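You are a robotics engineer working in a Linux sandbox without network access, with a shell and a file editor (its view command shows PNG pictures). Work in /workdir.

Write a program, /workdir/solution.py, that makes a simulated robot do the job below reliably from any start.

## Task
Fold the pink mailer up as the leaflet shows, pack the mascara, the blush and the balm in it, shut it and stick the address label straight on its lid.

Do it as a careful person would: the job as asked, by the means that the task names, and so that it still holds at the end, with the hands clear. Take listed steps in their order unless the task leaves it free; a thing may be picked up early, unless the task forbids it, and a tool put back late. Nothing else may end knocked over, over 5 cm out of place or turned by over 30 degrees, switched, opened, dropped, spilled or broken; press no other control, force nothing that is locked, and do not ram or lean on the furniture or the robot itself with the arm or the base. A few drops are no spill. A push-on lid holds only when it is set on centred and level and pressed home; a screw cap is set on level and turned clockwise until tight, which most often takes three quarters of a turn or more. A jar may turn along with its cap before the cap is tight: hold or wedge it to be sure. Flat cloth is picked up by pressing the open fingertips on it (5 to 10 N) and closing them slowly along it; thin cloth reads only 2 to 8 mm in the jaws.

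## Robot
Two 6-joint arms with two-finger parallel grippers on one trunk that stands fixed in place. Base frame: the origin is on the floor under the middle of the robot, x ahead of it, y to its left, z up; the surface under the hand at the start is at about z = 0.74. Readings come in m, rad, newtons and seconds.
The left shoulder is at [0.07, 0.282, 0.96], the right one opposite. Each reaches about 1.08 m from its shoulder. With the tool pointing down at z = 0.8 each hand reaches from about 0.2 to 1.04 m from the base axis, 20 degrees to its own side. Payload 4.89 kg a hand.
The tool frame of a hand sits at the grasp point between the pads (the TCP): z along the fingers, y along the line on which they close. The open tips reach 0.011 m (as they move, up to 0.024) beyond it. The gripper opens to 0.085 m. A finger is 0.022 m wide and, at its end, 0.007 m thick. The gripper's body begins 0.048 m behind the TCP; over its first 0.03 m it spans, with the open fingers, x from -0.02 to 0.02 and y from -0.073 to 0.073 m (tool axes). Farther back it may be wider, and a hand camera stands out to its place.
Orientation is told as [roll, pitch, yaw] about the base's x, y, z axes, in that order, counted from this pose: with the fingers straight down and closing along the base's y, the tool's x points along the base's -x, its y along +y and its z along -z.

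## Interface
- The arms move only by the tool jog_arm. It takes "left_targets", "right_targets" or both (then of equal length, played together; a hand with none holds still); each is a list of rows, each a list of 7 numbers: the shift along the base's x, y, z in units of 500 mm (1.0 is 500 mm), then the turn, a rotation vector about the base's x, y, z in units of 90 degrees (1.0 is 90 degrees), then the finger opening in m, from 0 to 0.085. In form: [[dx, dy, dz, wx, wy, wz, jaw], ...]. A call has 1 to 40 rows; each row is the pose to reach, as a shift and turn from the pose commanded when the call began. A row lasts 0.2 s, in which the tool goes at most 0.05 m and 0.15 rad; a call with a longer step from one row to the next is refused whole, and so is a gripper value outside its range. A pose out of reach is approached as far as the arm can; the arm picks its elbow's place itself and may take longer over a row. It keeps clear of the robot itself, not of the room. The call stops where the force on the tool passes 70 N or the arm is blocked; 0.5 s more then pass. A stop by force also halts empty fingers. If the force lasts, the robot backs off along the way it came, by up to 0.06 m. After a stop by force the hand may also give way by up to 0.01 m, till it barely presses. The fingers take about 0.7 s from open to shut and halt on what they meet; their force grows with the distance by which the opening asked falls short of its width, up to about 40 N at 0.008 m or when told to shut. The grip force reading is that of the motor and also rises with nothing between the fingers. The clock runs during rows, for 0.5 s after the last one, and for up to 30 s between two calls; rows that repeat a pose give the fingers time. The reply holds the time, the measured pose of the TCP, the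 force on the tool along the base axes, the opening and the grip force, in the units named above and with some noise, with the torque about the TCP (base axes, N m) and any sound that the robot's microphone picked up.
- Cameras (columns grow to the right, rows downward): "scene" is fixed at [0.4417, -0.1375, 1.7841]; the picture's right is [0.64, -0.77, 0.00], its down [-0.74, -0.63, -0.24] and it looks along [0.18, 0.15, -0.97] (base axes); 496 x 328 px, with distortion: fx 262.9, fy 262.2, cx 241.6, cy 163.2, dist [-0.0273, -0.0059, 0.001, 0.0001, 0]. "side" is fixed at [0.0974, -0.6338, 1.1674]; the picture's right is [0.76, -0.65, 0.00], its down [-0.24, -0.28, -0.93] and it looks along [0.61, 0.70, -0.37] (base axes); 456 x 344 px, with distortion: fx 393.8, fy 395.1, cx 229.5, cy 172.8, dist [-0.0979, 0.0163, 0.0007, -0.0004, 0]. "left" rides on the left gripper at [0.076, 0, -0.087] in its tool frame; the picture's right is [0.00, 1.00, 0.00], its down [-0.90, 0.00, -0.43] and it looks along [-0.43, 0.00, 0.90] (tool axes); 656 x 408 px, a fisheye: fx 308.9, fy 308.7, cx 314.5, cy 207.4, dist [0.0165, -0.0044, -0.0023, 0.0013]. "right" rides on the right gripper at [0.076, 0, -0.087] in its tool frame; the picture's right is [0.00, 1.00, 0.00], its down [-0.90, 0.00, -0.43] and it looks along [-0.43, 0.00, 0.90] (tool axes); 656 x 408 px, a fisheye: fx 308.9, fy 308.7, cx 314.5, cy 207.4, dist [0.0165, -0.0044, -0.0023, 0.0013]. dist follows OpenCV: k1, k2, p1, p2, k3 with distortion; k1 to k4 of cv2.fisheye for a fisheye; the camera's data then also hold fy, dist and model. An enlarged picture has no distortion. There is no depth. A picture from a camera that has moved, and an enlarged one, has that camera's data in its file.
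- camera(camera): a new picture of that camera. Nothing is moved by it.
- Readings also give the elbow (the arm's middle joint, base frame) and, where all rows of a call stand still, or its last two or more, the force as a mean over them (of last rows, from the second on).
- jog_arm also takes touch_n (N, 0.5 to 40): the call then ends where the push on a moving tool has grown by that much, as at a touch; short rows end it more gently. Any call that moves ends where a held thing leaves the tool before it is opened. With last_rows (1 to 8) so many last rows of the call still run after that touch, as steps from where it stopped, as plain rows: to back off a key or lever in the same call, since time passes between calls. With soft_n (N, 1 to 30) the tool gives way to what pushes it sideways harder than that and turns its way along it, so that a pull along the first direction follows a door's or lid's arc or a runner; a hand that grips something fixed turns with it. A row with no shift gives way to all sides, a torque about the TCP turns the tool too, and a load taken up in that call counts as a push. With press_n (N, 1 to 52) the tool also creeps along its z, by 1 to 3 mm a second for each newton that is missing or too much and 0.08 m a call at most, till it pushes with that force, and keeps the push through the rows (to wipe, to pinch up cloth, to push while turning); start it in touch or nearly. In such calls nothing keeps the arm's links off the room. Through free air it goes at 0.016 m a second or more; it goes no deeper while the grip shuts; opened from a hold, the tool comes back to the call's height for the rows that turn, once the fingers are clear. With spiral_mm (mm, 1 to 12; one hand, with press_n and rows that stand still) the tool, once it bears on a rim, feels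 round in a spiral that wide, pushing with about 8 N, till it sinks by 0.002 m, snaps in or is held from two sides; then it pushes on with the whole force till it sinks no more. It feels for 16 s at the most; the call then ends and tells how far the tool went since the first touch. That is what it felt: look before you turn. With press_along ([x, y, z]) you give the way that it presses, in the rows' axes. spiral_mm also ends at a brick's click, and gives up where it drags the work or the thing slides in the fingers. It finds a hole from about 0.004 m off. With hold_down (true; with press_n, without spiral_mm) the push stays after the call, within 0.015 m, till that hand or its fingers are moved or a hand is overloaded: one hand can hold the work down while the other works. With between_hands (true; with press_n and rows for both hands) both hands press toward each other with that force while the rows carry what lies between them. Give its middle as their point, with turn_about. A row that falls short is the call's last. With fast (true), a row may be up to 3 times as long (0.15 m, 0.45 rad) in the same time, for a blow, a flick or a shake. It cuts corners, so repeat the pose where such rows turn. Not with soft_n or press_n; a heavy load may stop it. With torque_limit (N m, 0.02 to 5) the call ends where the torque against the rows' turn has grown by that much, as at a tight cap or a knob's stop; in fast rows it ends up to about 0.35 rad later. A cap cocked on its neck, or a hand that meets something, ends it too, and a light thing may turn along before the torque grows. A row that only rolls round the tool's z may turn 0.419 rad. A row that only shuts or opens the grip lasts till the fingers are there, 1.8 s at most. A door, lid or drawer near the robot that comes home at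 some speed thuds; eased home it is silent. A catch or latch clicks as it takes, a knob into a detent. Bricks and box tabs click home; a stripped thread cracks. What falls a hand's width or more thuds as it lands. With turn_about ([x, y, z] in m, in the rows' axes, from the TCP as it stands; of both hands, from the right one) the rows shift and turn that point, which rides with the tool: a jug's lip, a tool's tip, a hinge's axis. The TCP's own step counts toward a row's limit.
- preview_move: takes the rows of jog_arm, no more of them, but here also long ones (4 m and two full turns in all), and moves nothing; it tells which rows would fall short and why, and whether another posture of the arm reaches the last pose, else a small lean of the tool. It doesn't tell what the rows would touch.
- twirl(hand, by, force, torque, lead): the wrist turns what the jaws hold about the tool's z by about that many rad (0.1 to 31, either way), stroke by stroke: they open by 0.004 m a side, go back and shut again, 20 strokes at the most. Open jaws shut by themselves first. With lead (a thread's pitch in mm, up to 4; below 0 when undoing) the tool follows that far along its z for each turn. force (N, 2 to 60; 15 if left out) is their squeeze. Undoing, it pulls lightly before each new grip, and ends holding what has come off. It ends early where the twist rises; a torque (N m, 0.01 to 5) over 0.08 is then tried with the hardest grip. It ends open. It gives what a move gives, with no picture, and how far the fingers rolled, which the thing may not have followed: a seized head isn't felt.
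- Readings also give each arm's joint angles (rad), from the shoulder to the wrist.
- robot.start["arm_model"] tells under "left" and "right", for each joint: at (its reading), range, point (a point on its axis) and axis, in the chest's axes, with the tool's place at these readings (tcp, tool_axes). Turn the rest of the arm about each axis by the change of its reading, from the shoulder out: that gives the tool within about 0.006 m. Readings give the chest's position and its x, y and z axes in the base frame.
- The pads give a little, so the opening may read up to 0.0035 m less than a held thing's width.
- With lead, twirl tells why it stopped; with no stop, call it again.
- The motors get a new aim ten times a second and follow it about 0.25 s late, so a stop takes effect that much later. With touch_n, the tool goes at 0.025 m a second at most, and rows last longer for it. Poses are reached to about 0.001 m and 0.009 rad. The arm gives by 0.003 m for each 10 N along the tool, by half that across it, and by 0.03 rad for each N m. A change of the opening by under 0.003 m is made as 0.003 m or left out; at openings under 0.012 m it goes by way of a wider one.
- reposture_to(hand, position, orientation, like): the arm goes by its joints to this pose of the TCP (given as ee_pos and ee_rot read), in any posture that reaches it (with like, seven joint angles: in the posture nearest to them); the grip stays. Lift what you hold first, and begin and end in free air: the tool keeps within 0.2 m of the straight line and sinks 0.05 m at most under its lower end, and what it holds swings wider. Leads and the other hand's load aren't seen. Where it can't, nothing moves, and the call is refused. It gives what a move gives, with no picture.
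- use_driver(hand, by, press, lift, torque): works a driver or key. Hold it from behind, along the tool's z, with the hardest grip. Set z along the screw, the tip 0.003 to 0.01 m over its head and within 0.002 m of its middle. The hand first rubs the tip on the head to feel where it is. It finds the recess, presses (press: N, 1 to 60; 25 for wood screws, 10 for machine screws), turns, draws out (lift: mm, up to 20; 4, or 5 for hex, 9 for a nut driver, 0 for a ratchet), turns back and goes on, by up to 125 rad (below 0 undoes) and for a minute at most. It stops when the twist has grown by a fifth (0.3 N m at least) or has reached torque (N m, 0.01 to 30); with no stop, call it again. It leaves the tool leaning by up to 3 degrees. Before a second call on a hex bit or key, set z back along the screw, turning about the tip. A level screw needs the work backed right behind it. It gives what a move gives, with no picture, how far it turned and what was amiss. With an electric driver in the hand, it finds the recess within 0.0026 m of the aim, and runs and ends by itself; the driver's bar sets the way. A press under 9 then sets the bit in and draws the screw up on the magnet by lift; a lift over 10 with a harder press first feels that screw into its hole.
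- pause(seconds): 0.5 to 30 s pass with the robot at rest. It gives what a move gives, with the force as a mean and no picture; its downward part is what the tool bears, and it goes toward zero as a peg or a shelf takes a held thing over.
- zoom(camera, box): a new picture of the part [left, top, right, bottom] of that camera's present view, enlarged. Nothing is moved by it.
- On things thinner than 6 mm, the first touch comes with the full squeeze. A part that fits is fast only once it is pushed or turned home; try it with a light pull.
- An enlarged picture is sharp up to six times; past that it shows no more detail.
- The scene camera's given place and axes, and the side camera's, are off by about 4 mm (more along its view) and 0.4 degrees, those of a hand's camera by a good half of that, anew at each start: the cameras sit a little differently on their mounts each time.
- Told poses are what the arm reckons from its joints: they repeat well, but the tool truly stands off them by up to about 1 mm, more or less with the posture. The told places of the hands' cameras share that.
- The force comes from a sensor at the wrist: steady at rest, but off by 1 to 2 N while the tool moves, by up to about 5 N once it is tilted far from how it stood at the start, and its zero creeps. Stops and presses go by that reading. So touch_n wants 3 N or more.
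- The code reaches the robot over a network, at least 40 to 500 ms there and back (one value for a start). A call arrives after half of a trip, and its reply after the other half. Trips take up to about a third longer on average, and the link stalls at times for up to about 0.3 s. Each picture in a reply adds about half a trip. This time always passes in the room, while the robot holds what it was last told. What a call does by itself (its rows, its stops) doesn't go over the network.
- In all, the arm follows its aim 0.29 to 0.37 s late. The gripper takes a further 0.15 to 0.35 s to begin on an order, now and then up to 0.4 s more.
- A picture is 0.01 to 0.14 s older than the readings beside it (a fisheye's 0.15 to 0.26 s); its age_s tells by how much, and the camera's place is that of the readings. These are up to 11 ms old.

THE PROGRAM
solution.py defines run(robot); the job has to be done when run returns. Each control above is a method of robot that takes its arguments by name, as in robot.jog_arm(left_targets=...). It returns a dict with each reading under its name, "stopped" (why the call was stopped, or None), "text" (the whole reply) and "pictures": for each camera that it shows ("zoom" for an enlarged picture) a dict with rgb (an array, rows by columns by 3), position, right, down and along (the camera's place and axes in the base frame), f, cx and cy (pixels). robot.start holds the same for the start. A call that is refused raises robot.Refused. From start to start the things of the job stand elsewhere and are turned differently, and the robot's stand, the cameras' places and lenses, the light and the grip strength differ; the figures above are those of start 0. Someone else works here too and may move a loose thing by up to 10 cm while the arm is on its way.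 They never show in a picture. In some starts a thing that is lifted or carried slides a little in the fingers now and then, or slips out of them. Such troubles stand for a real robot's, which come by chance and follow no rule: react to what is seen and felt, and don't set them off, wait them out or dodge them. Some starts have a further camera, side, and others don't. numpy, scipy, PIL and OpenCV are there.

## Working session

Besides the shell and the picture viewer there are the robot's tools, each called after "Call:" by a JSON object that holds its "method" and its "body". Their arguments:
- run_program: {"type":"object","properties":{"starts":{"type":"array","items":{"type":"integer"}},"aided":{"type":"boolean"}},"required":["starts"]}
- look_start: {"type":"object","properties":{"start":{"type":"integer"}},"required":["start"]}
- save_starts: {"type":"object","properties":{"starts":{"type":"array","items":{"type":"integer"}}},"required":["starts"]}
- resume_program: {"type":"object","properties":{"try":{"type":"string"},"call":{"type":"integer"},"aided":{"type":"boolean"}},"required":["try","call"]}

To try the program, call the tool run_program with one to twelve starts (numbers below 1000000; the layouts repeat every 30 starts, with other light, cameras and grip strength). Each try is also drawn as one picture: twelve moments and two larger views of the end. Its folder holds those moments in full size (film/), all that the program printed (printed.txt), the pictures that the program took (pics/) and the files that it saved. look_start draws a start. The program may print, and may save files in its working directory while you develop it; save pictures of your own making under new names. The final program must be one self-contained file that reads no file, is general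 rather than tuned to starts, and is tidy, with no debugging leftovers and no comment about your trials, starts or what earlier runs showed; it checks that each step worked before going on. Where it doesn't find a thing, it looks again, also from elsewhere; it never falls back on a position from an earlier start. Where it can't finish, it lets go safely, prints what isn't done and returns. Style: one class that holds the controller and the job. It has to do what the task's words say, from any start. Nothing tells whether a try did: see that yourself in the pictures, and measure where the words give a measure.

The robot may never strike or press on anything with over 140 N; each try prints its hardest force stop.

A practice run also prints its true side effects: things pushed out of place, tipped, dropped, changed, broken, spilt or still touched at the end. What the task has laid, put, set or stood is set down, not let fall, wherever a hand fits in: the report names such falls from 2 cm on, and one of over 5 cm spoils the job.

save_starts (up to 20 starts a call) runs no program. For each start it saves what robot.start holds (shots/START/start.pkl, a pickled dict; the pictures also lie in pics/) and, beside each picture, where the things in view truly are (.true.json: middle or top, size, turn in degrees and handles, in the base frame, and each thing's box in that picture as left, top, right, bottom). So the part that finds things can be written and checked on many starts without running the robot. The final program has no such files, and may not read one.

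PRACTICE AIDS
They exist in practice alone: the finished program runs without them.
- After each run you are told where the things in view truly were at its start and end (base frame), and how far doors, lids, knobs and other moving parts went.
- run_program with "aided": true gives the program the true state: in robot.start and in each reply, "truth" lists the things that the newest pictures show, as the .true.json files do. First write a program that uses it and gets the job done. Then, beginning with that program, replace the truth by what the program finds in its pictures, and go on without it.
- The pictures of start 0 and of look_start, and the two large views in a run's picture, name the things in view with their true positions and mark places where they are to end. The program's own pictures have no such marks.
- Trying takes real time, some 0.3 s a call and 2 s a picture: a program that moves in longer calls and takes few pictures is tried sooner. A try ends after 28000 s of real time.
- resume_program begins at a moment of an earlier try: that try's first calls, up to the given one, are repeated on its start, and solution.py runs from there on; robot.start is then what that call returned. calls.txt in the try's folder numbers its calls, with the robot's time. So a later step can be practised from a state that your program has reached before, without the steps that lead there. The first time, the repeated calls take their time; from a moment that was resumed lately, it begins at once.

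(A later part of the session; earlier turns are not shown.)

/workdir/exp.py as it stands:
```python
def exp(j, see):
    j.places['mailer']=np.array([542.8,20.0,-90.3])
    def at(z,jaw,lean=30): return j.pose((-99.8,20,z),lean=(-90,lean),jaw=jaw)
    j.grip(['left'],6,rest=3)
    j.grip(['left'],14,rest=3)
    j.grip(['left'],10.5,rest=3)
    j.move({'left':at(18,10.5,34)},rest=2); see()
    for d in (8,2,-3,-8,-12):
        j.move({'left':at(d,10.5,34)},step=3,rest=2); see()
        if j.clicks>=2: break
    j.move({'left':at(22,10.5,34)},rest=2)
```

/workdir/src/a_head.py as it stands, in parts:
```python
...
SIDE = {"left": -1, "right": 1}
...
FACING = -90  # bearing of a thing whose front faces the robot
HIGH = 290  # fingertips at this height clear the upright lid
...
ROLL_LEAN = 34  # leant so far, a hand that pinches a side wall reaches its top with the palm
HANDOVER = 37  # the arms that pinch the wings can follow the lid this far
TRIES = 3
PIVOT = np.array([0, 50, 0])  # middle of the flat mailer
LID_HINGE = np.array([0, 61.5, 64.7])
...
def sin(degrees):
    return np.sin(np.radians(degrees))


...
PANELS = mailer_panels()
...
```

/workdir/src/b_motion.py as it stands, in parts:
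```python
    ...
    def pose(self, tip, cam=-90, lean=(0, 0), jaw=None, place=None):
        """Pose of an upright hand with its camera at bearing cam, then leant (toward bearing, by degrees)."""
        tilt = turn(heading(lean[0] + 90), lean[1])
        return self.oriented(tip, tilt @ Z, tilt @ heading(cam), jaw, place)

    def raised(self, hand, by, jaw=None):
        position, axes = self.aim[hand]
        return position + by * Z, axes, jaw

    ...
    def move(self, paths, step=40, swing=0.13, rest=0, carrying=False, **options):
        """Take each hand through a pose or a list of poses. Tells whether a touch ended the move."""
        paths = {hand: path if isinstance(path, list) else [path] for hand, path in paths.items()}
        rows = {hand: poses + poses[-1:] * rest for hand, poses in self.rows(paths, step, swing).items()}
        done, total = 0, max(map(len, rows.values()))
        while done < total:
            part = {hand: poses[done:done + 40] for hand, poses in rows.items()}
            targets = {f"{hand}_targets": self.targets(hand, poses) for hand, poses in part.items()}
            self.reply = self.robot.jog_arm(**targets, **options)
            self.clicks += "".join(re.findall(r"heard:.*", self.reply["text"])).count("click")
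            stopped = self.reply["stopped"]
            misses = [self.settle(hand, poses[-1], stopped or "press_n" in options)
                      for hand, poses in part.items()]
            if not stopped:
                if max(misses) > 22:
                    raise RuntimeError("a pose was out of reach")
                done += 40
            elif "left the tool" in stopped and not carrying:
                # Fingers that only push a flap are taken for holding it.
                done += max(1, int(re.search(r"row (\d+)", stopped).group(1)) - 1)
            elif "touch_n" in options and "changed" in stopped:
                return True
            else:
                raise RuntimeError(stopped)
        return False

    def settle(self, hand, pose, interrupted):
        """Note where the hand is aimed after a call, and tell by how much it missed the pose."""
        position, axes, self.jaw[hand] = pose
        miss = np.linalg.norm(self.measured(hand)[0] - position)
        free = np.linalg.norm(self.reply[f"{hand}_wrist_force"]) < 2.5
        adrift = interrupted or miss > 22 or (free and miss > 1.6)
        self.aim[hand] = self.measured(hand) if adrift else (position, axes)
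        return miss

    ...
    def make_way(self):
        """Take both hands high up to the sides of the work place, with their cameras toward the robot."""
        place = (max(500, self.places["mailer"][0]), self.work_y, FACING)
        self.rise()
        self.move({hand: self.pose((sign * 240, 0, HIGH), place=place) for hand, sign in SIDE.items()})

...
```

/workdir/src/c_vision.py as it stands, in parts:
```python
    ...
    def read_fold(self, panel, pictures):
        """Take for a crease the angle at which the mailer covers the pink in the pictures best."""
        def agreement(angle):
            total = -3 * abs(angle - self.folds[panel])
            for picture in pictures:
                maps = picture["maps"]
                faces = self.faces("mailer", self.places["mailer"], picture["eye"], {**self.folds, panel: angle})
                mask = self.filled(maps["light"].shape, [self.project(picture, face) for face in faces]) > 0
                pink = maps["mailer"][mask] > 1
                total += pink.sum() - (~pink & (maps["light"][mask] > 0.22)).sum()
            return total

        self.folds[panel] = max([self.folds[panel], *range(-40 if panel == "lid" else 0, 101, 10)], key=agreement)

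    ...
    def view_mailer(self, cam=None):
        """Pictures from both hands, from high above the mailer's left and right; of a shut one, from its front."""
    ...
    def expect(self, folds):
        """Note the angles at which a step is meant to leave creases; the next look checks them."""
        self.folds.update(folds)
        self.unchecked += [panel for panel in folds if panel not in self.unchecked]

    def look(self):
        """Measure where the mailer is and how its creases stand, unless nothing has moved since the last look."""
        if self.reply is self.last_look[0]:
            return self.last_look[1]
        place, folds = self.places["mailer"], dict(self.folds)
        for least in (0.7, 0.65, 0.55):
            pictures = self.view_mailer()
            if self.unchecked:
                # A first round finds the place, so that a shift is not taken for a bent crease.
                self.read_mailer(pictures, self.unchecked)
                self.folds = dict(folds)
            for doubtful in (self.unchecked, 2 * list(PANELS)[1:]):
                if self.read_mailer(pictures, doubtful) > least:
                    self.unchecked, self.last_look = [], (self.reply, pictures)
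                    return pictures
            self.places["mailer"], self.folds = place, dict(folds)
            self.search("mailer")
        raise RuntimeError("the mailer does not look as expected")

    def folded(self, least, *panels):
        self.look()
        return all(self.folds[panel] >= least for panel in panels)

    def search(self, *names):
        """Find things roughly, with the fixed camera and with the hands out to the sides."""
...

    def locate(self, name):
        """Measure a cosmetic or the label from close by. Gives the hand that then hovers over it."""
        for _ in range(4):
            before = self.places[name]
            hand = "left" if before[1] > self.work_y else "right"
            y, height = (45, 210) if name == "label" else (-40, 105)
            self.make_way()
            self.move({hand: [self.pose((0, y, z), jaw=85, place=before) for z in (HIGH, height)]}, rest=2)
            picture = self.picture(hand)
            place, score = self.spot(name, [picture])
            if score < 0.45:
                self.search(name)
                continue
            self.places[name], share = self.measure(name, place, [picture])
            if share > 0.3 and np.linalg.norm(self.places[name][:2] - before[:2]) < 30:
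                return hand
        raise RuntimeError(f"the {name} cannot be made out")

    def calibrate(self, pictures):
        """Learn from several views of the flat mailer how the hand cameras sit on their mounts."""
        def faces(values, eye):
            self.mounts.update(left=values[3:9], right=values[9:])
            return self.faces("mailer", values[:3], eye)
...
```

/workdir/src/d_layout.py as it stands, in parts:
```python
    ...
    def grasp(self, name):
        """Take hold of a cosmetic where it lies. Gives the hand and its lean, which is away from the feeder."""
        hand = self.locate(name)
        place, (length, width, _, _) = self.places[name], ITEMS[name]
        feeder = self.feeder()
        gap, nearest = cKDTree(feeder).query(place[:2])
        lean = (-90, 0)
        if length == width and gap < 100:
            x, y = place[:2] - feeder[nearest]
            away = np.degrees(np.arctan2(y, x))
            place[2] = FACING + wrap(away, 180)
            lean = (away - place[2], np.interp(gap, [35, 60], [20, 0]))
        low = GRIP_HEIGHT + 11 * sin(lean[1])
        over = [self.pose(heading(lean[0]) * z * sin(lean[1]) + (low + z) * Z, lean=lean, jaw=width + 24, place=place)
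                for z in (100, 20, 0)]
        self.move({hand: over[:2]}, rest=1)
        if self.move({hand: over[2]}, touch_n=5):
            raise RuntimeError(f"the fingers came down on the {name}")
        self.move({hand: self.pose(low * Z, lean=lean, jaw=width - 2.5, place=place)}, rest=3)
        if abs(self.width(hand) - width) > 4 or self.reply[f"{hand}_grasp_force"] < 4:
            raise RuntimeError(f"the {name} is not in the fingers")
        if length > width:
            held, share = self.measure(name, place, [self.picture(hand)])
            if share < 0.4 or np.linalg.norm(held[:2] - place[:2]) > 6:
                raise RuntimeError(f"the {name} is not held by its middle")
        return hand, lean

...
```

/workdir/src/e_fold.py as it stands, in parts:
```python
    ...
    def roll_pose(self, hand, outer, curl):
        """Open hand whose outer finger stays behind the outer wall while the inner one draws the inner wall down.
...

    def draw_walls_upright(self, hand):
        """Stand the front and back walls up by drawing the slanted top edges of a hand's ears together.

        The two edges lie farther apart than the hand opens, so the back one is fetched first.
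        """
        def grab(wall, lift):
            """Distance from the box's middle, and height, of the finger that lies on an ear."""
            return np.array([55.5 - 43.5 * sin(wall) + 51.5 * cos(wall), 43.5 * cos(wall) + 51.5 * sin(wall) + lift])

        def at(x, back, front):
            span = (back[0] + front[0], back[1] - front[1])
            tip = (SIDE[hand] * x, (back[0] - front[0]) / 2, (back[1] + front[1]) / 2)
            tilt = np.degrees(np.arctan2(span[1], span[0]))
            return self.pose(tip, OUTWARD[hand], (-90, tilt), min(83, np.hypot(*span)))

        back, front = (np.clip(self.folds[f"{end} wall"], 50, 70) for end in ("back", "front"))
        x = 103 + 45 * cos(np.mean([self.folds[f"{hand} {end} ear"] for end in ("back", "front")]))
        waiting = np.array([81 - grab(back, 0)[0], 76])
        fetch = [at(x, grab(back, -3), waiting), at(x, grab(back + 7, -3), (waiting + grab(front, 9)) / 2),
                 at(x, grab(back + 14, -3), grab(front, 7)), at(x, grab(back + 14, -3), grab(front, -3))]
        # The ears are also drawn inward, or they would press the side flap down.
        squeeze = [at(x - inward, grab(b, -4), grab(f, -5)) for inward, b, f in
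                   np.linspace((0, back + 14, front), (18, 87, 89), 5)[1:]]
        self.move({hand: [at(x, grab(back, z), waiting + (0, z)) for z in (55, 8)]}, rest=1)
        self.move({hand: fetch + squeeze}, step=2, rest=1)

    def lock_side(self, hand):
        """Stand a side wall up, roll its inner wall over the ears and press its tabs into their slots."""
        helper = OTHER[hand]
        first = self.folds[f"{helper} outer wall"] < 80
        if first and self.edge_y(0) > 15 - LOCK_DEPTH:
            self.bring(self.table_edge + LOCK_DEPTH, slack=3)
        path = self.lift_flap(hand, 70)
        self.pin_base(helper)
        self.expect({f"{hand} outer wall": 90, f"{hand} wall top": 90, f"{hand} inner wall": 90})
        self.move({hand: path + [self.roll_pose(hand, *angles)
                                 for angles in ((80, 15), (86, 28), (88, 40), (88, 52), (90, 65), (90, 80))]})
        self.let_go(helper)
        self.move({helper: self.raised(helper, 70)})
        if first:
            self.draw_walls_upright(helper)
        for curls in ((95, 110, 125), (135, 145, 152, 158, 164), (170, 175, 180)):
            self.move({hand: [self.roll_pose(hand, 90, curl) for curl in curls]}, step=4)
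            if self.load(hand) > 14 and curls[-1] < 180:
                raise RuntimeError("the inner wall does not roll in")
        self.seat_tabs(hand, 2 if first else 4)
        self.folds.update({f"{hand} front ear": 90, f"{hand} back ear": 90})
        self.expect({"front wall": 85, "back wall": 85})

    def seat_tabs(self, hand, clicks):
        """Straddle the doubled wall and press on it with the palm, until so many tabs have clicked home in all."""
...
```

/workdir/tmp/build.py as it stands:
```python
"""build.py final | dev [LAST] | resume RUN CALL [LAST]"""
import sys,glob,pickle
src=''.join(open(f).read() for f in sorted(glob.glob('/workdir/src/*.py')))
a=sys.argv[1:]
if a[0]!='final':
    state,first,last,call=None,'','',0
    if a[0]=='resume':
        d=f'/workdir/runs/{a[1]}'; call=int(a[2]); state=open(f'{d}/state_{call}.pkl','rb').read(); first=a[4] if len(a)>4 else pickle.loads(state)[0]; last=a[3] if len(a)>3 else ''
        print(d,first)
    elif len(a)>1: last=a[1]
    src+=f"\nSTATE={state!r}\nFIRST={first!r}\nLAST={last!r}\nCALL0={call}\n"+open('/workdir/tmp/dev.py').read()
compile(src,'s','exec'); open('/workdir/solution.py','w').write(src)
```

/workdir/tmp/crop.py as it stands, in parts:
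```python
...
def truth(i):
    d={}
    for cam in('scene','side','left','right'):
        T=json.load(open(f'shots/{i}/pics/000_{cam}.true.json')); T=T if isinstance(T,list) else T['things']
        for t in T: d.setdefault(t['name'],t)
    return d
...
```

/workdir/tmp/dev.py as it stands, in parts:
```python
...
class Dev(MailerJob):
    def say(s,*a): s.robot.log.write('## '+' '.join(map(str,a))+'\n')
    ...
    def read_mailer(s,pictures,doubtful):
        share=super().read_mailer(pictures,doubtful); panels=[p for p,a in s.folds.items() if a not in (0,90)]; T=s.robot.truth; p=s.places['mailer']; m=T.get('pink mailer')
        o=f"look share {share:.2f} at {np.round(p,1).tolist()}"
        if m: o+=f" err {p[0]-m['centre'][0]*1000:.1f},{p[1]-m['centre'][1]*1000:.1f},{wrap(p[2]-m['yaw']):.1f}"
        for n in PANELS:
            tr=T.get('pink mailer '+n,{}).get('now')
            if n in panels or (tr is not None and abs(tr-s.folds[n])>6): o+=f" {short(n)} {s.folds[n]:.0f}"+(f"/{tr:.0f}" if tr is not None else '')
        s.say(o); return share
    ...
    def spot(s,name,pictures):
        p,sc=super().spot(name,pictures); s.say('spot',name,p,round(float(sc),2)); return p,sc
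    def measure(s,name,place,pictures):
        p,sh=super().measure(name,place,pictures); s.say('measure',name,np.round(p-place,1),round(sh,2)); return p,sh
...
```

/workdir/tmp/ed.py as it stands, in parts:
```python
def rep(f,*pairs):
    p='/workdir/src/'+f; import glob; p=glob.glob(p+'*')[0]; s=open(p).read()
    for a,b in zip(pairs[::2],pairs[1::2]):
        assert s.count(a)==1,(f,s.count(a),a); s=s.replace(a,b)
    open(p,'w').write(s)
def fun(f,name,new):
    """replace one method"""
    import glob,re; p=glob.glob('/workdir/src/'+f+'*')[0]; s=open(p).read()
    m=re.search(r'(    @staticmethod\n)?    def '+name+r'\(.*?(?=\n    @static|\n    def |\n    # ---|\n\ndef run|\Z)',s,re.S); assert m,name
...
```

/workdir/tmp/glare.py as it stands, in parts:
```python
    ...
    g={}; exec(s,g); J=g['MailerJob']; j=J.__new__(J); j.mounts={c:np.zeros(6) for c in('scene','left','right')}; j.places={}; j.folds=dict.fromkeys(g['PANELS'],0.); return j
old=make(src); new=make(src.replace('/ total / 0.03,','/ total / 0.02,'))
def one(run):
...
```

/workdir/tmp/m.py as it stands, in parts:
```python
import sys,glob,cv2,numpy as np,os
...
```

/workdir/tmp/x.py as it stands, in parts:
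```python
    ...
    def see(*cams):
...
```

```bash
cd /workdir && cp -r src tmp/src_069 && python3 - <<'E'
import sys; sys.path.insert(0,'tmp')
from ed import *
rep('b','if max(misses) > 22:','if max(misses) > GIVE:','interrupted or miss > 22 or','interrupted or miss > GIVE or')
rep('a','TRIES = 3\n','GIVE = 30  # a loaded arm may stand off its aim by nearly this much\nTRIES = 3\n')
rep('c','/ total / 0.03,','/ total / 0.025,',
'''        self.folds[panel] = max([self.folds[panel], *range(-40 if panel == "lid" else 0, 101, 10)], key=agreement)''',
'''        self.folds[panel] = max([self.folds[panel], *range(-39 if panel == "lid" else 1, 102, 10)], key=agreement)''')
fun('c','look','''
    def look(self):
        """Measure where the mailer is and how its creases stand, unless nothing has moved since the last look."""
        if self.reply is self.last_look[0]:
            return self.last_look[1]
        place, folds = self.places["mailer"], dict(self.folds)
        for least, lost in ((0.7, False), (0.65, True), (0.55, False), (0.55, True)):
            if lost:
                with suppress(RuntimeError):
                    self.search("mailer")
            pictures = self.view_mailer()
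            if self.unchecked:
                # A first round finds the place, so that a shift is not taken for a bent crease.
                self.read_mailer(pictures, self.unchecked)
                self.folds = dict(folds)
            for doubtful in (self.unchecked, 2 * list(PANELS)[1:]):
                if self.read_mailer(pictures, doubtful) > least:
                    self.unchecked, self.last_look = [], (self.reply, pictures)
                    return pictures
            self.places["mailer"], self.folds = place, dict(folds)
        raise RuntimeError("the mailer does not look as expected")
''')
fun('c','locate','''
    def locate(self, name):
        """Measure a cosmetic or the label from close by. Gives the hand that then hovers over it."""
        for attempt in range(4):
            before = self.places[name]
            hand = "left" if before[1] > self.work_y else "right"
            y, height = (45, 210) if name == "label" else (-40, 105)
            # Glare can wash a colour out, so each further look is from another side.
            bearing = (before[2], FACING + 45 * SIDE[hand], FACING, before[2])[attempt]
            self.make_way()
            self.move({hand: [self.pose((0, y, z), jaw=85, place=(*before[:2], bearing)) for z in (HIGH, height)]},
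                      rest=2)
            picture = self.picture(hand)
            place, score = self.spot(name, [picture])
            if score < 0.4:
                self.search(name)
                continue
            self.places[name], share = self.measure(name, place, [picture])
            if share > 0.3 and np.linalg.norm(self.places[name][:2] - before[:2]) < 30:
                return hand
        raise RuntimeError(f"the {name} cannot be made out")
''')
rep('d','''            held, share = self.measure(name, place, [self.picture(hand)])
            if share < 0.4 or np.linalg.norm(held[:2] - place[:2]) > 6:
''','''            pictures = [self.picture(hand)]
            held, score = self.spot(name, pictures)
            if score > 0.45 and np.linalg.norm(self.measure(name, held, pictures)[0][:2] - place[:2]) > 8:
''')
rep('e','''        if first:
            self.draw_walls_upright(helper)
''','''        if first:
            self.expect({"front wall": 88, "back wall": 88, f"{helper} front ear": 84, f"{helper} back ear": 84})
            self.draw_walls_upright(helper)
        self.crease_top(hand)
''','for curls in ((95, 110, 125), (135, 145, 152, 158, 164), (170, 175, 180)):','for curls in ((135, 145, 152, 158, 164), (170, 175, 180)):',
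'''        self.seat_tabs(hand, 2 if first else 4)
        self.folds.update({f"{hand} front ear": 90, f"{hand} back ear": 90})
        self.expect({"front wall": 85, "back wall": 85})
''','''        self.folds.update({f"{hand} front ear": 90, f"{hand} back ear": 90})
        self.seat_tabs(hand, 2 if first else 4)
''',
'''    def draw_walls_upright(self, hand):''','''    def crease_top(self, hand):
        """Press the inner wall down close to the wall's top, so that the outer of its two creases takes the bend."""
        def at(z):
            return self.pose((SIDE[hand] * 98, 20, z + 11 * sin(ROLL_LEAN)), lean=(-90, ROLL_LEAN), jaw=22)

        self.move({hand: at(82)}, step=4, rest=3)
        for z in (66, 58, 51):
            self.move({hand: at(z)}, step=4, rest=1)

    def draw_walls_upright(self, hand):''')
E
grep -n "STEP lock" runs/069_start{9,12,19,29}/log.txt; python3 tmp/build.py resume 069_start12 $(grep "STEP lock the left" runs/069_start12/log.txt | awk '{print $NF}') "lock the right"
```

```text
runs/069_start9/log.txt:173:## STEP lock the left side wall call 167
runs/069_start12/log.txt:143:## STEP lock the left side wall call 132
runs/069_start12/log.txt:182:## STEP lock the right side wall call 171
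runs/069_start19/log.txt:166:## STEP lock the left side wall call 154
runs/069_start19/log.txt:201:## STEP lock the right side wall call 189
runs/069_start29/log.txt:188:## STEP lock the left side wall call 175
runs/069_start29/log.txt:226:## STEP lock the right side wall call 213
/workdir/runs/069_start12 lock the left side wall
```

```bash
cd /workdir && python3 - <<'E'
import sys; sys.path.insert(0,'tmp')
from ed import *
rep('e','''            self.expect({"front wall": 88, "back wall": 88, f"{helper} front ear": 84, f"{helper} back ear": 84})
''','','''        self.move({hand: fetch + squeeze}, step=2, rest=1)
''','''        self.expect({"front wall": 88, "back wall": 88, f"{hand} front ear": 84, f"{hand} back ear": 84})
        self.move({hand: fetch + squeeze}, step=2, rest=1)
''')
E
python3 tmp/build.py resume 069_start12 132 "lock the right"
```

```text
/workdir/runs/069_start12 lock the left side wall
```

Call:
{"method": "resume_program", "body": {"try": "069_start12", "call": 132, "aided": true}}

```text
start 12: the program ran to its end; ended at 526 s after 74 calls; force stops 0; side effects: none; picture: runs/070_start12/film.png
truly, at the start (base frame, m): pink mailer middle [0.632, 0.118, 0.741], turned -83.0 degrees; mascara middle [0.597, 0.447, 0.749], turned -145.0 degrees; pink mailer inside top [0.636, 0.119, 0.743], turned -83.0 degrees; blush middle [0.753, 0.364, 0.748], turned -148.0 degrees; balm middle [0.639, -0.183, 0.748], turned -3.0 degrees; address label middle [0.618, -0.328, 0.815], turned -119.0 degrees; pink mailer right inner wall middle [0.657, -0.084, 0.741], turned to 0.0 degrees (shut 90.0, open 0.0); pink mailer right wall top middle [0.653, -0.05, 0.741], turned to 0.0 degrees (shut 90.0, open 0.0); pink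 mailer left inner wall middle [0.606, 0.321, 0.741], turned to 0.0 degrees (shut 90.0, open 0.0); pink mailer left back ear middle [0.707, 0.256, 0.741], turned to 0.0 degrees (shut 90.0, open 0.0); pink mailer right outer wall middle [0.648, -0.016, 0.741], turned to 0.0 degrees (shut 90.0, open 0.0); pink mailer left wall top middle [0.611, 0.287, 0.741], turned to 0.0 degrees (shut 90.0, open 0.0); pink mailer right front ear middle [0.557, -0.019, 0.741], turned to -0.0 degrees (shut 90.0, open 0.0); pink mailer left lid wing middle [0.801, 0.256, 0.741], turned to 0.0 degrees (shut 90.0, open 0.0); pink mailer left outer wall middle [0.615, 0.252, 0.741], turned to 0.0 degrees (shut 90.0, open 0.0); pink mailer right back ear middle [0.739, 0.003, 0.741], turned to 0.0 degrees (shut 90.0, open 0.0)
truly, at the end (base frame, m): pink mailer middle [0.544, -0.008, 0.741], turned -73.0 degrees; mascara middle [0.597, 0.447, 0.749], turned -145.0 degrees; pink mailer inside top [0.548, -0.007, 0.743], turned -73.0 degrees; blush middle [0.753, 0.364, 0.748], turned -148.0 degrees; balm middle [0.709, -0.22, 0.748], turned -2.0 degrees; address label middle [0.618, -0.328, 0.815], turned -119.0 degrees; pink mailer left lid wing middle [0.617, 0.133, 0.855], turned to 12.8 degrees (shut 90.0, open 0.0); pink mailer tuck flap middle [0.691, 0.036, 0.931], turned to 1.3 degrees (shut 90.0, open 0.0); pink mailer lid middle [0.654, 0.025, 0.852], turned to -0.7 degrees (shut 90.0, open 0.0); pink mailer right lid wing middle [0.688, -0.086, 0.853], turned to -0.4 degrees (shut 90.0, open 0.0); pink mailer left inner wall middle [0.5, 0.137, 0.807], turned to 23.0 degrees (shut 90.0, open 0.0); pink mailer left back ear middle [0.561, 0.11, 0.78], turned to 71.3 degrees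 (shut 90.0, open 0.0); pink mailer right front ear middle [0.53, -0.126, 0.779], turned to 71.4 degrees (shut 90.0, open 0.0); pink mailer right back ear middle [0.624, -0.098, 0.78], turned to 70.3 degrees (shut 90.0, open 0.0); pink mailer left wall top middle [0.498, 0.145, 0.774], turned to 55.9 degrees (shut 90.0, open 0.0); pink mailer right inner wall middle [0.599, -0.191, 0.792], turned to 0.5 degrees (shut 90.0, open 0.0)
truly, parts that move: pink mailer right inner wall turns from 90 (shut) to 0 (open) degrees: 0 at the start, 0 to 1.4 on the way, 0.5 at the end; pink mailer right wall top turns from 90 (shut) to 0 (open) degrees: 0 at the start, 0 to 1.3 on the way, 0.2 at the end; pink mailer left inner wall turns from 90 (shut) to 0 (open) degrees: 0 at the start, 0 to 44.6 on the way, 23 at the end; pink mailer left back ear turns from 90 (shut) to 0 (open) degrees: 0 at the start, -0.9 to 138.8 on the way, 71.3 at the end; pink mailer right outer wall turns from 90 (shut) to 0 (open) degrees: 0 at the start, 0 to 39.9 on the way, 29.9 at the end; pink mailer left wall top turns from 90 (shut) to 0 (open) degrees: 0 at the start, 0 to 96.8 on the way, 55.9 at the end; pink mailer right front ear turns from 90 (shut) to 0 (open) degrees: -0 at the start, -0.9 to 137.3 on the way, 71.4 at the end; pink mailer left lid wing turns from 90 (shut) to 0 (open) degrees: 0 at the start, 0 to 36.9 on the way, 12.8 at the end
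Could not lock the left side wall: the inner wall does not roll in
Could not lock the left side wall: the inner wall does not roll in
Giving up (the mailer does not look as expected). Not done: lock the left side wall; lock the right side wall
calls 206 t=525 real 238s M544,-8,-73 Fwall=70 Bwall=64 LFear=74 LBear=71 LLwing=13 LOwall=27 LWtop=56 LIwall=23 RFear=71 RBear=70 ROwall=30
```

```bash
cd /workdir && head -42 runs/070_start12/log.txt | sed -E 's/jog_arm t=[0-9]+ //; s/<[a-z_]+:[0-9]+//; s/(LLwing|ROwall)=[-0-9]+ ?//g' | cut -c1-220; grep "##" runs/070_start12/log.txt | cut -c1-250
```

```text
133 view_mailer:505 L[-116,48,290] F[0,0,0] w84.8 g0 R[115,52,291] F[0,-1,0] w85.3 g0 | M468,29,-91 LBear=72 RBear=70
## look share 0.95 at [467.2, 28.6, -90.5] err -0.8,-0.4,0.5 Fwall 59 Bwall 57 LFear 76 LBear 69/72 LLwing 16/17 LOwall 41 RFear 71 RBear 70/70 ROwall 41
## STEP lock the left side wall call 135
136 make_way:284 L[-242,31,303] F[0,0,0] w84.8 g0 R[238,35,303] F[0,0,0] w85.3 g0 | M468,29,-91 LBear=72 RBear=70 
137 slide:727 L[-52,5,150] F[0,0,0] w0.0 g22 R[52,5,151] F[0,-1,0] w0.0 g21 | M468,29,-91 LFear=74 LBear=72 RFear=72 RBear=70 
138 slide:728 L[-52,5,10] F[0,0,0] w0.0 g22 R[52,6,11] F[0,-1,1] w0.0 g20 | M468,29,-91 Fwall=60 Bwall=57 LFear=74 LBear=72 LOwall=40 RFear=72 RBear=70 
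139 slide:729 L[-52,5,3] F[0,-3,12] w0.0 g22 R[52,5,3] F[0,-3,10] w0.0 g21 | M468,29,-91 Fwall=60 Bwall=57 LFear=74 LBear=72 LOwall=40 RFear=72 RBear=70 
140 slide:731 L[-56,78,3] F[-4,-5,11] w0.0 g22 R[51,79,4] F[3,-6,12] w0.0 g20 | M543,31,-90 Fwall=60 Bwall=57 LFear=74 LBear=72 LOwall=38 RFear=71 RBear=70 
141 slide:732 L[-55,78,30] F[0,0,0] w0.0 g22 R[49,80,30] F[0,-1,0] w0.0 g21 | M543,31,-90 Fwall=60 Bwall=57 LFear=74 LBear=72 LOwall=38 RFear=71 RBear=70 
142 rise:278 L[-52,11,268] F[1,-1,0] w0.0 g23 R[52,12,268] F[-1,-1,0] w0.0 g20 | M543,31,-90 Fwall=60 Bwall=57 LFear=74 LBear=72 LOwall=38 RFear=71 RBear=70 
143 view_mailer:505 L[-115,50,290] F[0,0,0] w84.8 g0 R[115,51,290] F[0,0,0] w85.3 g0 | M543,31,-90 Fwall=60 Bwall=57 LFear=74 LBear=72 LOwall=38 RFear=71 RBear=70 
## look share 0.96 at [542.2, 30.0, -90.0] err -0.8,-1.0,0.0 Fwall 59/60 Bwall 57/57 LFear 76/74 LBear 71/72 LLwing 16/17 LOwall 38/38 RFear 71/71 RBear 70/70 ROwall 38/38
146 make_way:284 L[-240,0,303] F[0,0,0] w84.8 g0 R[240,0,304] F[0,0,0] w85.3 g0 | M543,31,-90 Fwall=60 Bwall=57 LFear=74 LBear=72 LOwall=38 RFear=71 RBear=70 
147 hold_down:264 R[29,-4,10] F[0,-1,1] w0.0 g22 | M543,31,-90 Fwall=60 Bwall=57 LFear=74 LBear=72 LOwall=38 RFear=71 RBear=70 
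148 hold_down:265 R[29,-4,7] F[1,-7,25] w0.0 g18 | M543,31,-90 Fwall=60 Bwall=57 LFear=74 LBear=72 LOwall=38 RFear=71 RBear=70 
149 lock_side:947 L[-92,20,87] F[-1,0,5] w64.3 g0 R[30,-4,7] F[1,-5,25] w0.0 g18 | M543,30,-90 Fwall=60 Bwall=57 LFear=115 LBear=113 LOwall=102 LWtop=27 LIwall=32 RFear=71 RBear=70 
150 let_go:270 L[-92,20,86] F[-1,0,5] w64.8 g1 R[31,-5,42] F[0,-1,0] w0.0 g22 | M543,30,-90 Fwall=60 Bwall=57 LFear=115 LBear=113 LOwall=102 LWtop=25 LIwall=35 RFear=71 RBear=70 
151 lock_side:950 L[-92,20,85] F[-1,0,4] w64.3 g0 R[30,-4,112] F[0,-1,0] w0.0 g23 | M543,30,-90 Fwall=59 Bwall=57 LFear=114 LBear=113 LOwall=102 LWtop=25 LIwall=36 RFear=71 RBear=70 
152 draw_walls_upright:934 L[-92,20,85] F[-1,-1,4] w64.3 g0 R[117,7,80] F[0,0,0] w81.6 g0 | M543,30,-90 Fwall=59 Bwall=57 LFear=114 LBear=113 LOwall=102 LWtop=25 LIwall=37 RFear=71 RBear=70 
153 draw_walls_upright:936 R[99,1,52] F[1,0,6] w28.8 g0 | M543,30,-91 Fwall=59 Bwall=57 LWtop=39 LIwall=38 RFear=92 
154 crease_top:907 L[-98,20,89] F[0,0,2] w21.6 g0 R[99,1,52] F[0,0,5] w28.8 g0 | M543,30,-91 Fwall=59 Bwall=57 LOwall=85 LWtop=36 LIwall=34 RFear=92 
155 crease_top:909 L[-98,20,74] F[0,1,6] w21.6 g0 R[99,1,52] F[1,0,5] w28.8 g0 | M543,30,-91 Fwall=59 Bwall=57 LBear=88 LOwall=80 LWtop=64 LIwall=38 RFear=92 
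156 crease_top:909 L[-99,20,71] F[-3,-1,17] w22.4 g2 R[99,1,52] F[0,0,5] w28.8 g0 | M543,30,-91 Fwall=59 Bwall=57 LBear=88 LOwall=78 LWtop=88 LIwall=19 RFear=92 
157 crease_top:909 L[-99,20,71] F[-4,-2,32] w22.4 g3 R[99,1,52] F[0,0,5] w28.8 g0 | M543,30,-91 Fwall=59 Bwall=57 LBear=88 LOwall=78 LWtop=92 LIwall=13 RFear=92 
158 lock_side:955 L[-91,16,33] F[3,0,20] w71.6 g6 R[99,1,52] F[0,0,6] w28.8 g0 | M533,30,-86 Fwall=59 Bwall=57 LWtop=97 LIwall=44 RBear=86 
159 grip:258 L[-91,16,33] F[2,0,20] w71.6 g6 R[100,2,57] F[2,-1,6] w43.2 g0 | M533,30,-86 Fwall=59 Bwall=57 LWtop=97 LIwall=45 RFear=87 RBear=83 
160 back_off:294 L[-92,16,33] F[1,-1,20] w71.6 g6 R[100,-5,120] F[0,0,-1] w42.3 g0 | M533,30,-86 Fwall=59 Bwall=86 LWtop=97 LIwall=45 RFear=84 RBear=79 
161 grip:258 L[-91,12,45] F[2,-7,26] w77.2 g0 | M539,32,-85 tilt1 Fwall=59 Bwall=86 LOwall=88 LWtop=96 LIwall=30 RFear=78 RBear=79 
162 back_off:294 L[-92,-26,86] F[0,0,0] w85.3 g0 | M545,43,-79 Fwall=70 Bwall=86 LFear=76 LBear=73 LOwall=58 LWtop=56 LIwall=22 RFear=72 RBear=79 
163 rise:278 L[-93,-27,281] F[0,0,0] w85.3 g0 | M545,43,-79 Fwall=70 Bwall=65 LFear=76 LBear=73 LOwall=58 LWtop=56 LIwall=22 RFear=72 RBear=70 
164 rise:278 R[99,-5,268] F[0,-1,-1] w42.3 g0 | M545,43,-79 Fwall=70 Bwall=65 LFear=76 LBear=73 LOwall=58 LWtop=56 LIwall=22 RFear=72 RBear=70 
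165 view_mailer:505 L[-115,50,290] F[0,0,0] w85.3 g0 R[115,50,290] F[0,0,0] w85.3 g0 | M545,43,-79 Fwall=70 Bwall=65 LFear=76 LBear=73 LOwall=58 LWtop=56 LIwall=22 RFear=72 RBear=70 
## look share 0.81 at [544.6, 41.7, -79.1] err -0.4,-1.3,-0.1 Fwall 70/70 Bwall 64/65 LFear 77/76 LBear 69/73 LLwing 16/17 LOwall 58/58 LWtop 6/56 LIwall 85/22 RFear 88/72 RBear 2/70 ROwall 31/30
## look share 0.92 at [544.6, 41.6, -79.1] err -0.4,-1.4,-0.1 Fwall 70/70 Bwall 64/65 LFear 76/76 LBear 69/73 LLwing 16/17 LOwall 56/58 LWtop 78/56 LIwall 92/22 RFear 78/72 RBear 82/70 ROwall 31/30
## STEP lock the left side wall call 167
168 make_way:284 L[-225,43,303] F[0,0,0] w85.3 g0 R[247,-47,303] F[0,0,0] w85.3 g0 | M545,43,-79 Fwall=70 Bwall=65 LFear=76 LBear=73 LOwall=58 LWtop=56 LIwall=22 RFear=72 RBear=70 
169 hold_down:264 R[30,-5,10] F[0,-1,1] w0.0 g21 | M545,43,-79 Fwall=70 Bwall=65 LFear=76 LBear=73 LOwall=58 LWtop=56 LIwall=22 RFear=72 RBear=70 
170 hold_down:265 R[30,-5,6] F[1,-8,27] w0.0 g18 | M545,43,-79 Fwall=70 Bwall=65 LFear=76 LBear=73 LOwall=58 LWtop=56 LIwall=22 RFear=72 RBear=70 
171 lock_side:947 L[-92,20,84] F[-1,-1,1] w64.8 g0 R[30,-5,6] F[1,-7,25] w0.0 g18 | M545,43,-79 Fwall=70 Bwall=65 LFear=76 LBear=73 LOwall=58 LWtop=56 LIwall=22 RFear=72 RBear=70 
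172 let_go:270 R[30,-5,41] F[0,-1,0] w0.0 g22 | M545,43,-79 Fwall=70 Bwall=65 LFear=76 LBear=73 LOwall=58 LWtop=56 LIwall=22 RFear=72 RBear=70 
173 lock_side:950 R[30,-5,111] F[0,-1,0] w0.0 g22 | M545,43,-79 Fwall=70 Bwall=65 LFear=76 LBear=73 LOwall=58 LWtop=56 LIwall=22 RFear=72 RBear=70 
174 draw_walls_upright:934 R[111,-2,79] F[0,0,0] w81.6 g0 | M545,43,-79 Fwall=70 Bwall=65 LFear=76 LBear=73 LOwall=58 LWtop=56 LIwall=22 RFear=72 RBear=70 
## look share 0.95 at [467.2, 28.6, -90.5] err -0.8,-0.4,0.5 Fwall 59 Bwall 57 LFear 76 LBear 69/72 LLwing 16/17 LOwall 41 RFear 71 RBear 70/70 ROwall 41
## STEP lock the left side wall call 135
## look share 0.96 at [542.2, 30.0, -90.0] err -0.8,-1.0,0.0 Fwall 59/60 Bwall 57/57 LFear 76/74 LBear 71/72 LLwing 16/17 LOwall 38/38 RFear 71/71 RBear 70/70 ROwall 38/38
## look share 0.81 at [544.6, 41.7, -79.1] err -0.4,-1.3,-0.1 Fwall 70/70 Bwall 64/65 LFear 77/76 LBear 69/73 LLwing 16/17 LOwall 58/58 LWtop 6/56 LIwall 85/22 RFear 88/72 RBear 2/70 ROwall 31/30
## look share 0.92 at [544.6, 41.6, -79.1] err -0.4,-1.4,-0.1 Fwall 70/70 Bwall 64/65 LFear 76/76 LBear 69/73 LLwing 16/17 LOwall 56/58 LWtop 78/56 LIwall 92/22 RFear 78/72 RBear 82/70 ROwall 31/30
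## STEP lock the left side wall call 167
## look share 0.25 at [540.4, 41.8, -76.3] err -3.6,49.8,-3.3 Fwall 57/70 Bwall 70/64 LFear 75/74 LBear 73/71 LLwing 11/13 LOwall 76/27 LWtop 90/56 LIwall 90/23 RFear 7/71 RBear 4/70 ROwall 32/30
## look share 0.27 at [530.2, 41.9, -73.3] err -13.8,49.9,-0.3 Fwall 67/70 Bwall 71/64 LFear 81/74 LBear 77/71 LLwing 17/13 LOwall 79/27 LWtop 90/56 LIwall 90/23 RFear -6/71 RBear -0/70 ROwall 31/30
## look share 0.32 at [527.0, 40.8, -72.5] err -17.0,48.8,0.5 Fwall 71/70 Bwall 69/64 LFear 82/74 LBear 82/71 LLwing 101/13 LOwall 79/27 LWtop 90/56 LIwall 90/23 RFear -10/71 RBear -1/70 ROwall 25/30 RWtop -0/0
## spot mailer [508.          32.         -69.10222155] 0.55
## look share 0.25 at [524.8, 39.0, -72.7] err -19.2,47.0,0.3 Fwall 74/70 Bwall 63/64 LFear 78/74 LBear 69/71 LLwing 16/13 LOwall 77/27 LWtop 90/56 LIwall 90/23 RFear 84/71 RBear -1/70 ROwall 32/30
## look share 0.32 at [529.8, 39.5, -73.3] err -14.2,47.5,-0.3 Fwall 69/70 Bwall 71/64 LFear 79/74 LBear 77/71 LLwing 15/13 LOwall 76/27 LWtop 90/56 LIwall 90/23 RFear -6/71 RBear 0/70 ROwall 25/30
## look share 0.36 at [529.1, 40.9, -73.4] err -14.9,48.9,-0.4 Fwall 69/70 Bwall 70/64 lid 2/-1 Tflap 17/1 LFear 82/74 LBear 82/71 LLwing 100/13 LOwall 78/27 LWtop 92/56 LIwall 91/23 RFear -7/71 RBear -2/70 ROwall 24/30
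## look share 0.26 at [538.8, 43.9, -76.1] err -5.2,51.9,-3.1 Fwall 60/70 Bwall 70/64 LFear 81/74 LBear 77/71 LLwing 13/13 LOwall 78/27 LWtop 90/56 LIwall 90/23 RFear 0/71 RBear 6/70 ROwall 31/30
## look share 0.27 at [531.2, 42.7, -73.6] err -12.8,50.7,-0.6 Fwall 66/70 Bwall 72/64 LFear 82/74 LBear 77/71 LLwing 17/13 LOwall 79/27 LWtop 90/56 LIwall 90/23 RFear -4/71 RBear 1/70 ROwall 31/30
## look share 0.32 at [527.2, 40.8, -72.6] err -16.8,48.8,0.4 Fwall 70/70 Bwall 70/64 LFear 82/74 LBear 91/71 LLwing 101/13 LOwall 79/27 LWtop 90/56 LIwall 90/23 RFear -9/71 RBear -1/70 ROwall 24/30
## spot mailer [508.          32.         -69.10222155] 0.55
## look share 0.24 at [524.8, 39.3, -72.8] err -19.2,47.3,0.2 Fwall 73/70 Bwall 63/64 LFear 78/74 LBear 69/71 LLwing 16/13 LOwall 77/27 LWtop 90/56 LIwall 90/23 RFear 84/71 RBear -1/70 ROwall 32/30
## look share 0.30 at [529.2, 39.9, -73.4] err -14.8,47.9,-0.4 Fwall 69/70 Bwall 71/64 LFear 80/74 LBear 78/71 LLwing 15/13 LOwall 76/27 LWtop 90/56 LIwall 90/23 RFear -6/71 RBear 0/70 ROwall 26/30
## look share 0.36 at [528.5, 41.6, -73.5] err -15.5,49.6,-0.5 Fwall 69/70 Bwall 70/64 lid 2/-1 Tflap 17/1 LFear 83/74 LBear 83/71 LLwing 100/13 LOwall 78/27 LWtop 92/56 LIwall 90/23 RFear -6/71 RBear -2/70 ROwall 24/30 RWtop 0/0
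```

```bash
cd /workdir && python3 - <<'E'
import sys; sys.path.insert(0,'tmp')
from ed import *
fun('e','crease_top','')
rep('e','        self.crease_top(hand)\n','','for curls in ((135, 145, 152, 158, 164), (170, 175, 180)):','for curls in ((95, 110, 125), (135, 145, 152, 158, 164), (170, 175, 180)):')
E
grep "look share" runs/069_start12/log.txt | sed -n '15,22p' | cut -c1-120; sed -n '143,160p' runs/069_start12/log.txt | cut -c1-100
cat > tmp/e1.py <<'E'
def exp(j,see):
    j.places['mailer']=np.array([542.2,30.0,-90.0]); j.jaw['left']=52.4
    see('scene','left','right')
    j.say({k:round(v['now'],1) for k,v in j.robot.truth.items() if 'now' in v})
    j.move({'right':j.raised('right',0,33)},rest=3)
    see('scene','left','right')
    j.say({k:round(v['now'],1) for k,v in j.robot.truth.items() if 'now' in v})
    for c in (135,145,152): j.move({'left':j.roll_pose('left',90,c)},step=4)
    see('scene','left','right')
    j.say({k:round(v['now'],1) for k,v in j.robot.truth.items() if 'now' in v})
E
python3 tmp/x.py 069_start12 132 151 tmp/e1.py
```

```text
## look share 0.95 at [467.0, 28.4, -90.5] err 0.0,-0.6,0.5 Fwall 59/60 Bwall 57/57 LFear 75/74 LBear 70/72 LLwing 16/17
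## look share 0.95 at [467.1, 28.5, -90.5] err -0.9,-0.5,0.5 Fwall 59/60 Bwall 57/57 LFear 76/74 LBear 70/72 LLwing 16/1
## look share 0.95 at [467.1, 28.5, -90.5] err -0.9,-0.5,0.5 Fwall 59/60 Bwall 57/57 LFear 76/74 LBear 70/72 LLwing 16/1
## look share 0.95 at [542.7, 30.7, -90.2] err -0.3,-0.3,-0.2 Fwall 59/60 Bwall 57/57 LFear 75/74 LBear 73/72 LLwing 16/
## look share 0.94 at [544.4, 30.7, -90.6] err 0.4,-0.3,0.4 Bwall 87/86 LLwing 16/17 RFear 71/86 RBear 71/80 ROwall 35/3
## look share 0.94 at [544.4, 30.7, -90.6] err 0.4,-0.3,0.4 Bwall 87/86 LLwing 16/17 RFear 71/86 RBear 71/80 ROwall 35/3
## look share 0.85 at [545.2, 30.6, -90.3] err 1.2,-1.4,0.7 LLwing 16/17
## look share 0.85 at [545.2, 30.6, -90.3] err 1.2,-1.4,0.7 LLwing 16/17
## STEP lock the left side wall call 132
133 jog_arm t=345 make_way:283<slide:719 L[-242,31,303] F[0,0,0] w84.8 g0 R[238,36,303] F[0,0,0] w85
134 jog_arm t=347 slide:720<bring:737 L[-53,5,150] F[0,-1,0] w0.0 g22 R[52,5,150] F[-1,-2,0] w0.0 g2
135 jog_arm t=349 slide:721<bring:737 L[-52,5,10] F[0,0,0] w0.0 g22 R[52,6,11] F[0,-1,0] w0.0 g20 | 
136 jog_arm t=351 slide:722<bring:737 L[-52,5,3] F[-1,-2,12] w0.0 g22 R[52,5,4] F[1,-3,12] w0.0 g20 
137 jog_arm t=354 slide:724<bring:737 L[-55,78,3] F[-3,-5,10] w0.0 g22 R[50,79,4] F[3,-5,11] w0.0 g2
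138 jog_arm t=356 slide:725<bring:737 L[-55,78,30] F[0,0,0] w0.0 g22 R[50,80,30] F[0,-1,0] w0.0 g20 
139 jog_arm t=358 rise:277<view_mailer:503 L[-53,12,267] F[0,0,0] w0.0 g22 R[52,12,268] F[0,-2,0] w0
140 jog_arm t=362 view_mailer:504<look:519 L[-115,50,290] F[0,0,0] w84.8 g0 R[115,50,291] F[0,0,0] w
## look share 0.95 at [542.7, 30.7, -90.2] err -0.3,-0.3,-0.2 Fwall 59/60 Bwall 57/57 LFear 75/74 LB
143 jog_arm t=366 make_way:283<pin_base:847 L[-240,-1,303] F[0,0,0] w84.8 g0 R[240,1,303] F[0,0,0] w
144 jog_arm t=372 hold_down:263<pin_base:848 R[30,-4,11] F[0,-1,1] w0.0 g23 | M543,31,-90 Fwall=60 B
145 jog_arm t=374 hold_down:264<pin_base:848 R[30,-4,7] F[2,-7,25] w0.0 g18 | M543,31,-90 Fwall=60 B
146 jog_arm t=381 lock_side:930 L[-92,20,86] F[-1,-1,5] w64.8 g1 R[30,-4,7] F[3,-4,24] w0.0 g18 | M5
147 jog_arm t=383 let_go:269<lock_side:932 L[-92,20,86] F[0,-2,5] w64.8 g0 R[30,-5,42] F[0,-1,0] w0.
148 jog_arm t=384 lock_side:933 L[-92,20,86] F[-1,-1,4] w64.8 g0 R[30,-5,112] F[0,-1,0] w0.0 g23 | M
149 jog_arm t=386 draw_walls_upright:918<lock_side:935 L[-92,20,85] F[-1,-2,4] w64.8 g0 R[118,7,79] 
150 jog_arm t=393 draw_walls_upright:919<lock_side:935 R[100,2,52] F[1,-1,7] w27.6 g0 | M543,31,-91 
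```

Call:
{"method": "resume_program", "body": {"try": "069_start12", "call": 151, "aided": true}}

```text
start 12: the program ran to its end; ended at 411 s after 14 calls; force stops 0; side effects: gv box right front ear is still touched; gv box right back ear is still touched; gv box left inner is still touched; gv box left side is still touched; picture: runs/071_start12/film.png
truly, at the start (base frame, m): pink mailer middle [0.632, 0.118, 0.741], turned -83.0 degrees; mascara middle [0.597, 0.447, 0.749], turned -145.0 degrees; pink mailer inside top [0.636, 0.119, 0.743], turned -83.0 degrees; blush middle [0.753, 0.364, 0.748], turned -148.0 degrees; balm middle [0.639, -0.183, 0.748], turned -3.0 degrees; address label middle [0.618, -0.328, 0.815], turned -119.0 degrees; pink mailer right inner wall middle [0.657, -0.084, 0.741], turned to 0.0 degrees (shut 90.0, open 0.0); pink mailer right wall top middle [0.653, -0.05, 0.741], turned to 0.0 degrees (shut 90.0, open 0.0); pink mailer left inner wall middle [0.606, 0.321, 0.741], turned to 0.0 degrees (shut 90.0, open 0.0); pink mailer left back ear middle [0.707, 0.256, 0.741], turned to 0.0 degrees (shut 90.0, open 0.0); pink mailer right outer wall middle [0.648, -0.016, 0.741], turned to 0.0 degrees (shut 90.0, open 0.0); pink mailer left wall top middle [0.611, 0.287, 0.741], turned to 0.0 degrees (shut 90.0, open 0.0); pink mailer right front ear middle [0.557, -0.019, 0.741], turned to -0.0 degrees (shut 90.0, open 0.0); pink mailer left lid wing middle [0.801, 0.256, 0.741], turned to 0.0 degrees (shut 90.0, open 0.0); pink mailer left outer wall middle [0.615, 0.252, 0.741], turned to 0.0 degrees (shut 90.0, open 0.0); pink mailer right back ear middle [0.739, 0.003, 0.741], turned to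 0.0 degrees (shut 90.0, open 0.0)
truly, at the end (base frame, m): pink mailer middle [0.543, 0.028, 0.741], turned -91.0 degrees; mascara middle [0.597, 0.447, 0.749], turned -145.0 degrees; pink mailer inside top [0.547, 0.028, 0.743], turned -91.0 degrees; blush middle [0.753, 0.364, 0.748], turned -148.0 degrees; balm middle [0.709, -0.22, 0.748], turned -2.0 degrees; address label middle [0.618, -0.328, 0.815], turned -119.0 degrees; pink mailer left inner wall middle [0.545, 0.111, 0.778], turned to 74.2 degrees (shut 90.0, open 0.0); pink mailer left outer wall middle [0.545, 0.131, 0.773], turned to 90.4 degrees (shut 90.0, open 0.0); pink mailer left wall top middle [0.545, 0.127, 0.805], turned to 79.5 degrees (shut 90.0, open 0.0); pink mailer left back ear middle [0.582, 0.127, 0.775], turned to 90.0 degrees (shut 90.0, open 0.0); pink mailer left front ear middle [0.509, 0.128, 0.773], turned to 90.0 degrees (shut 90.0, open 0.0); pink mailer right front ear middle [0.506, -0.072, 0.773], turned to 89.2 degrees (shut 90.0, open 0.0); pink mailer right back ear middle [0.579, -0.079, 0.774], turned to 77.3 degrees (shut 90.0, open 0.0); pink mailer right outer wall middle [0.541, -0.101, 0.76], turned to 36.5 degrees (shut 90.0, open 0.0); pink mailer right wall top middle [0.54, -0.129, 0.781], turned to 1.1 degrees (shut 90.0, open 0.0); pink mailer right inner wall middle [0.54, -0.156, 0.803], turned to 1.2 degrees (shut 90.0, open 0.0)
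truly, parts that move: pink mailer right inner wall turns from 90 (shut) to 0 (open) degrees: 0 at the start, 0 to 1.4 on the way, 1.2 at the end; pink mailer right wall top turns from 90 (shut) to 0 (open) degrees: 0 at the start, 0 to 1.3 on the way, 1.1 at the end; pink mailer left inner wall turns from 90 (shut) to 0 (open) degrees: 0 at the start, 0 to 74.2 on the way, 74.2 at the end; pink mailer left back ear turns from 90 (shut) to 0 (open) degrees: 0 at the start, 0 to 113 on the way, 90 at the end; pink mailer right outer wall turns from 90 (shut) to 0 (open) degrees: 0 at the start, 0 to 39.9 on the way, 36.5 at the end; pink mailer left wall top turns from 90 (shut) to 0 (open) degrees: 0 at the start, 0 to 79.5 on the way, 79.5 at the end; pink mailer right front ear turns from 90 (shut) to 0 (open) degrees: -0 at the start, -0 to 92.6 on the way, 89.2 at the end; pink mailer left lid wing turns from 90 (shut) to 0 (open) degrees: 0 at the start, 0 to 16.8 on the way, 16.8 at the end
```

```bash
cd /workdir && cat runs/071_start12/log.txt | sed 's/pink mailer //g' | cut -c1-520; ls runs/071_start12/pics; python3 tmp/m.py 071 'pics/*_[lr]*.png' 2 650
```

```text
## see 154 M544,31,-91 LWtop=66 LIwall=59 RFear=93 RBear=88 ROwall=38
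## {'left inner wall': 59.4, 'left wall top': 66.3, 'left outer wall': 90.2, 'left back ear': 89.8, 'left front ear': 89.8, 'right front ear': 92.6, 'right back ear': 87.6, 'right outer wall': 37.6, 'right wall top': 1.1, 'right inner wall': 1.2}
155 jog_arm t=402 exp:1303<<module>:75 R[100,2,56] F[0,-1,4] w34.0 g0 | M543,31,-91 LWtop=66 LIwall=59 RFear=92 RBear=86 ROwall=38
## see 158 M543,31,-91 LWtop=66 LIwall=59 RFear=92 RBear=86 ROwall=38
## {'left inner wall': 59.3, 'left wall top': 66.5, 'left outer wall': 90.0, 'left back ear': 89.6, 'left front ear': 89.6, 'right front ear': 91.7, 'right back ear': 85.8, 'right outer wall': 37.6, 'right wall top': 1.1, 'right inner wall': 1.2}
159 jog_arm t=405 exp:1306<<module>:75 L[-81,21,33] F[0,0,3] w48.0 g1 R[100,2,56] F[0,-1,4] w34.0 g0 | M543,31,-91 LWtop=70 LIwall=65 RFear=92 RBear=86 ROwall=38
160 jog_arm t=407 exp:1306<<module>:75 L[-85,20,27] F[-1,-1,0] w41.6 g2 STOP stopped in row 2 (left hand): the held thing left the tool; the commanded pose is now the measured one | M543,30,-91 LWtop=76 LIwall=70 RFear=88 RBear=82 ROwall=38
161 jog_arm t=408 exp:1306<<module>:75 L[-84,20,27] F[-2,-1,4] w41.6 g1 | M543,29,-91 LWtop=76 LIwall=69 RFear=88 RBear=77 ROwall=37
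162 jog_arm t=409 exp:1306<<module>:75 L[-87,20,22] F[-1,0,3] w36.0 g1 | M543,28,-91 LWtop=79 LIwall=74 RBear=77 ROwall=37
## see 165 M543,28,-91 LWtop=80 LIwall=74 RBear=77 ROwall=36
## {'left inner wall': 74.2, 'left wall top': 79.5, 'left outer wall': 90.4, 'left back ear': 90.0, 'left front ear': 90.0, 'right front ear': 89.2, 'right back ear': 77.3, 'right outer wall': 36.5, 'right wall top': 1.1, 'right inner wall': 1.2}
192_scene.json
192_scene.png
193_left.json
193_left.png
194_right.json
194_right.png
196_scene.json
196_scene.png
197_left.json
197_left.png
198_right.json
198_right.png
203_scene.json
203_scene.png
204_left.json
204_left.png
205_right.json
205_right.png
runs/071_start12 6
```

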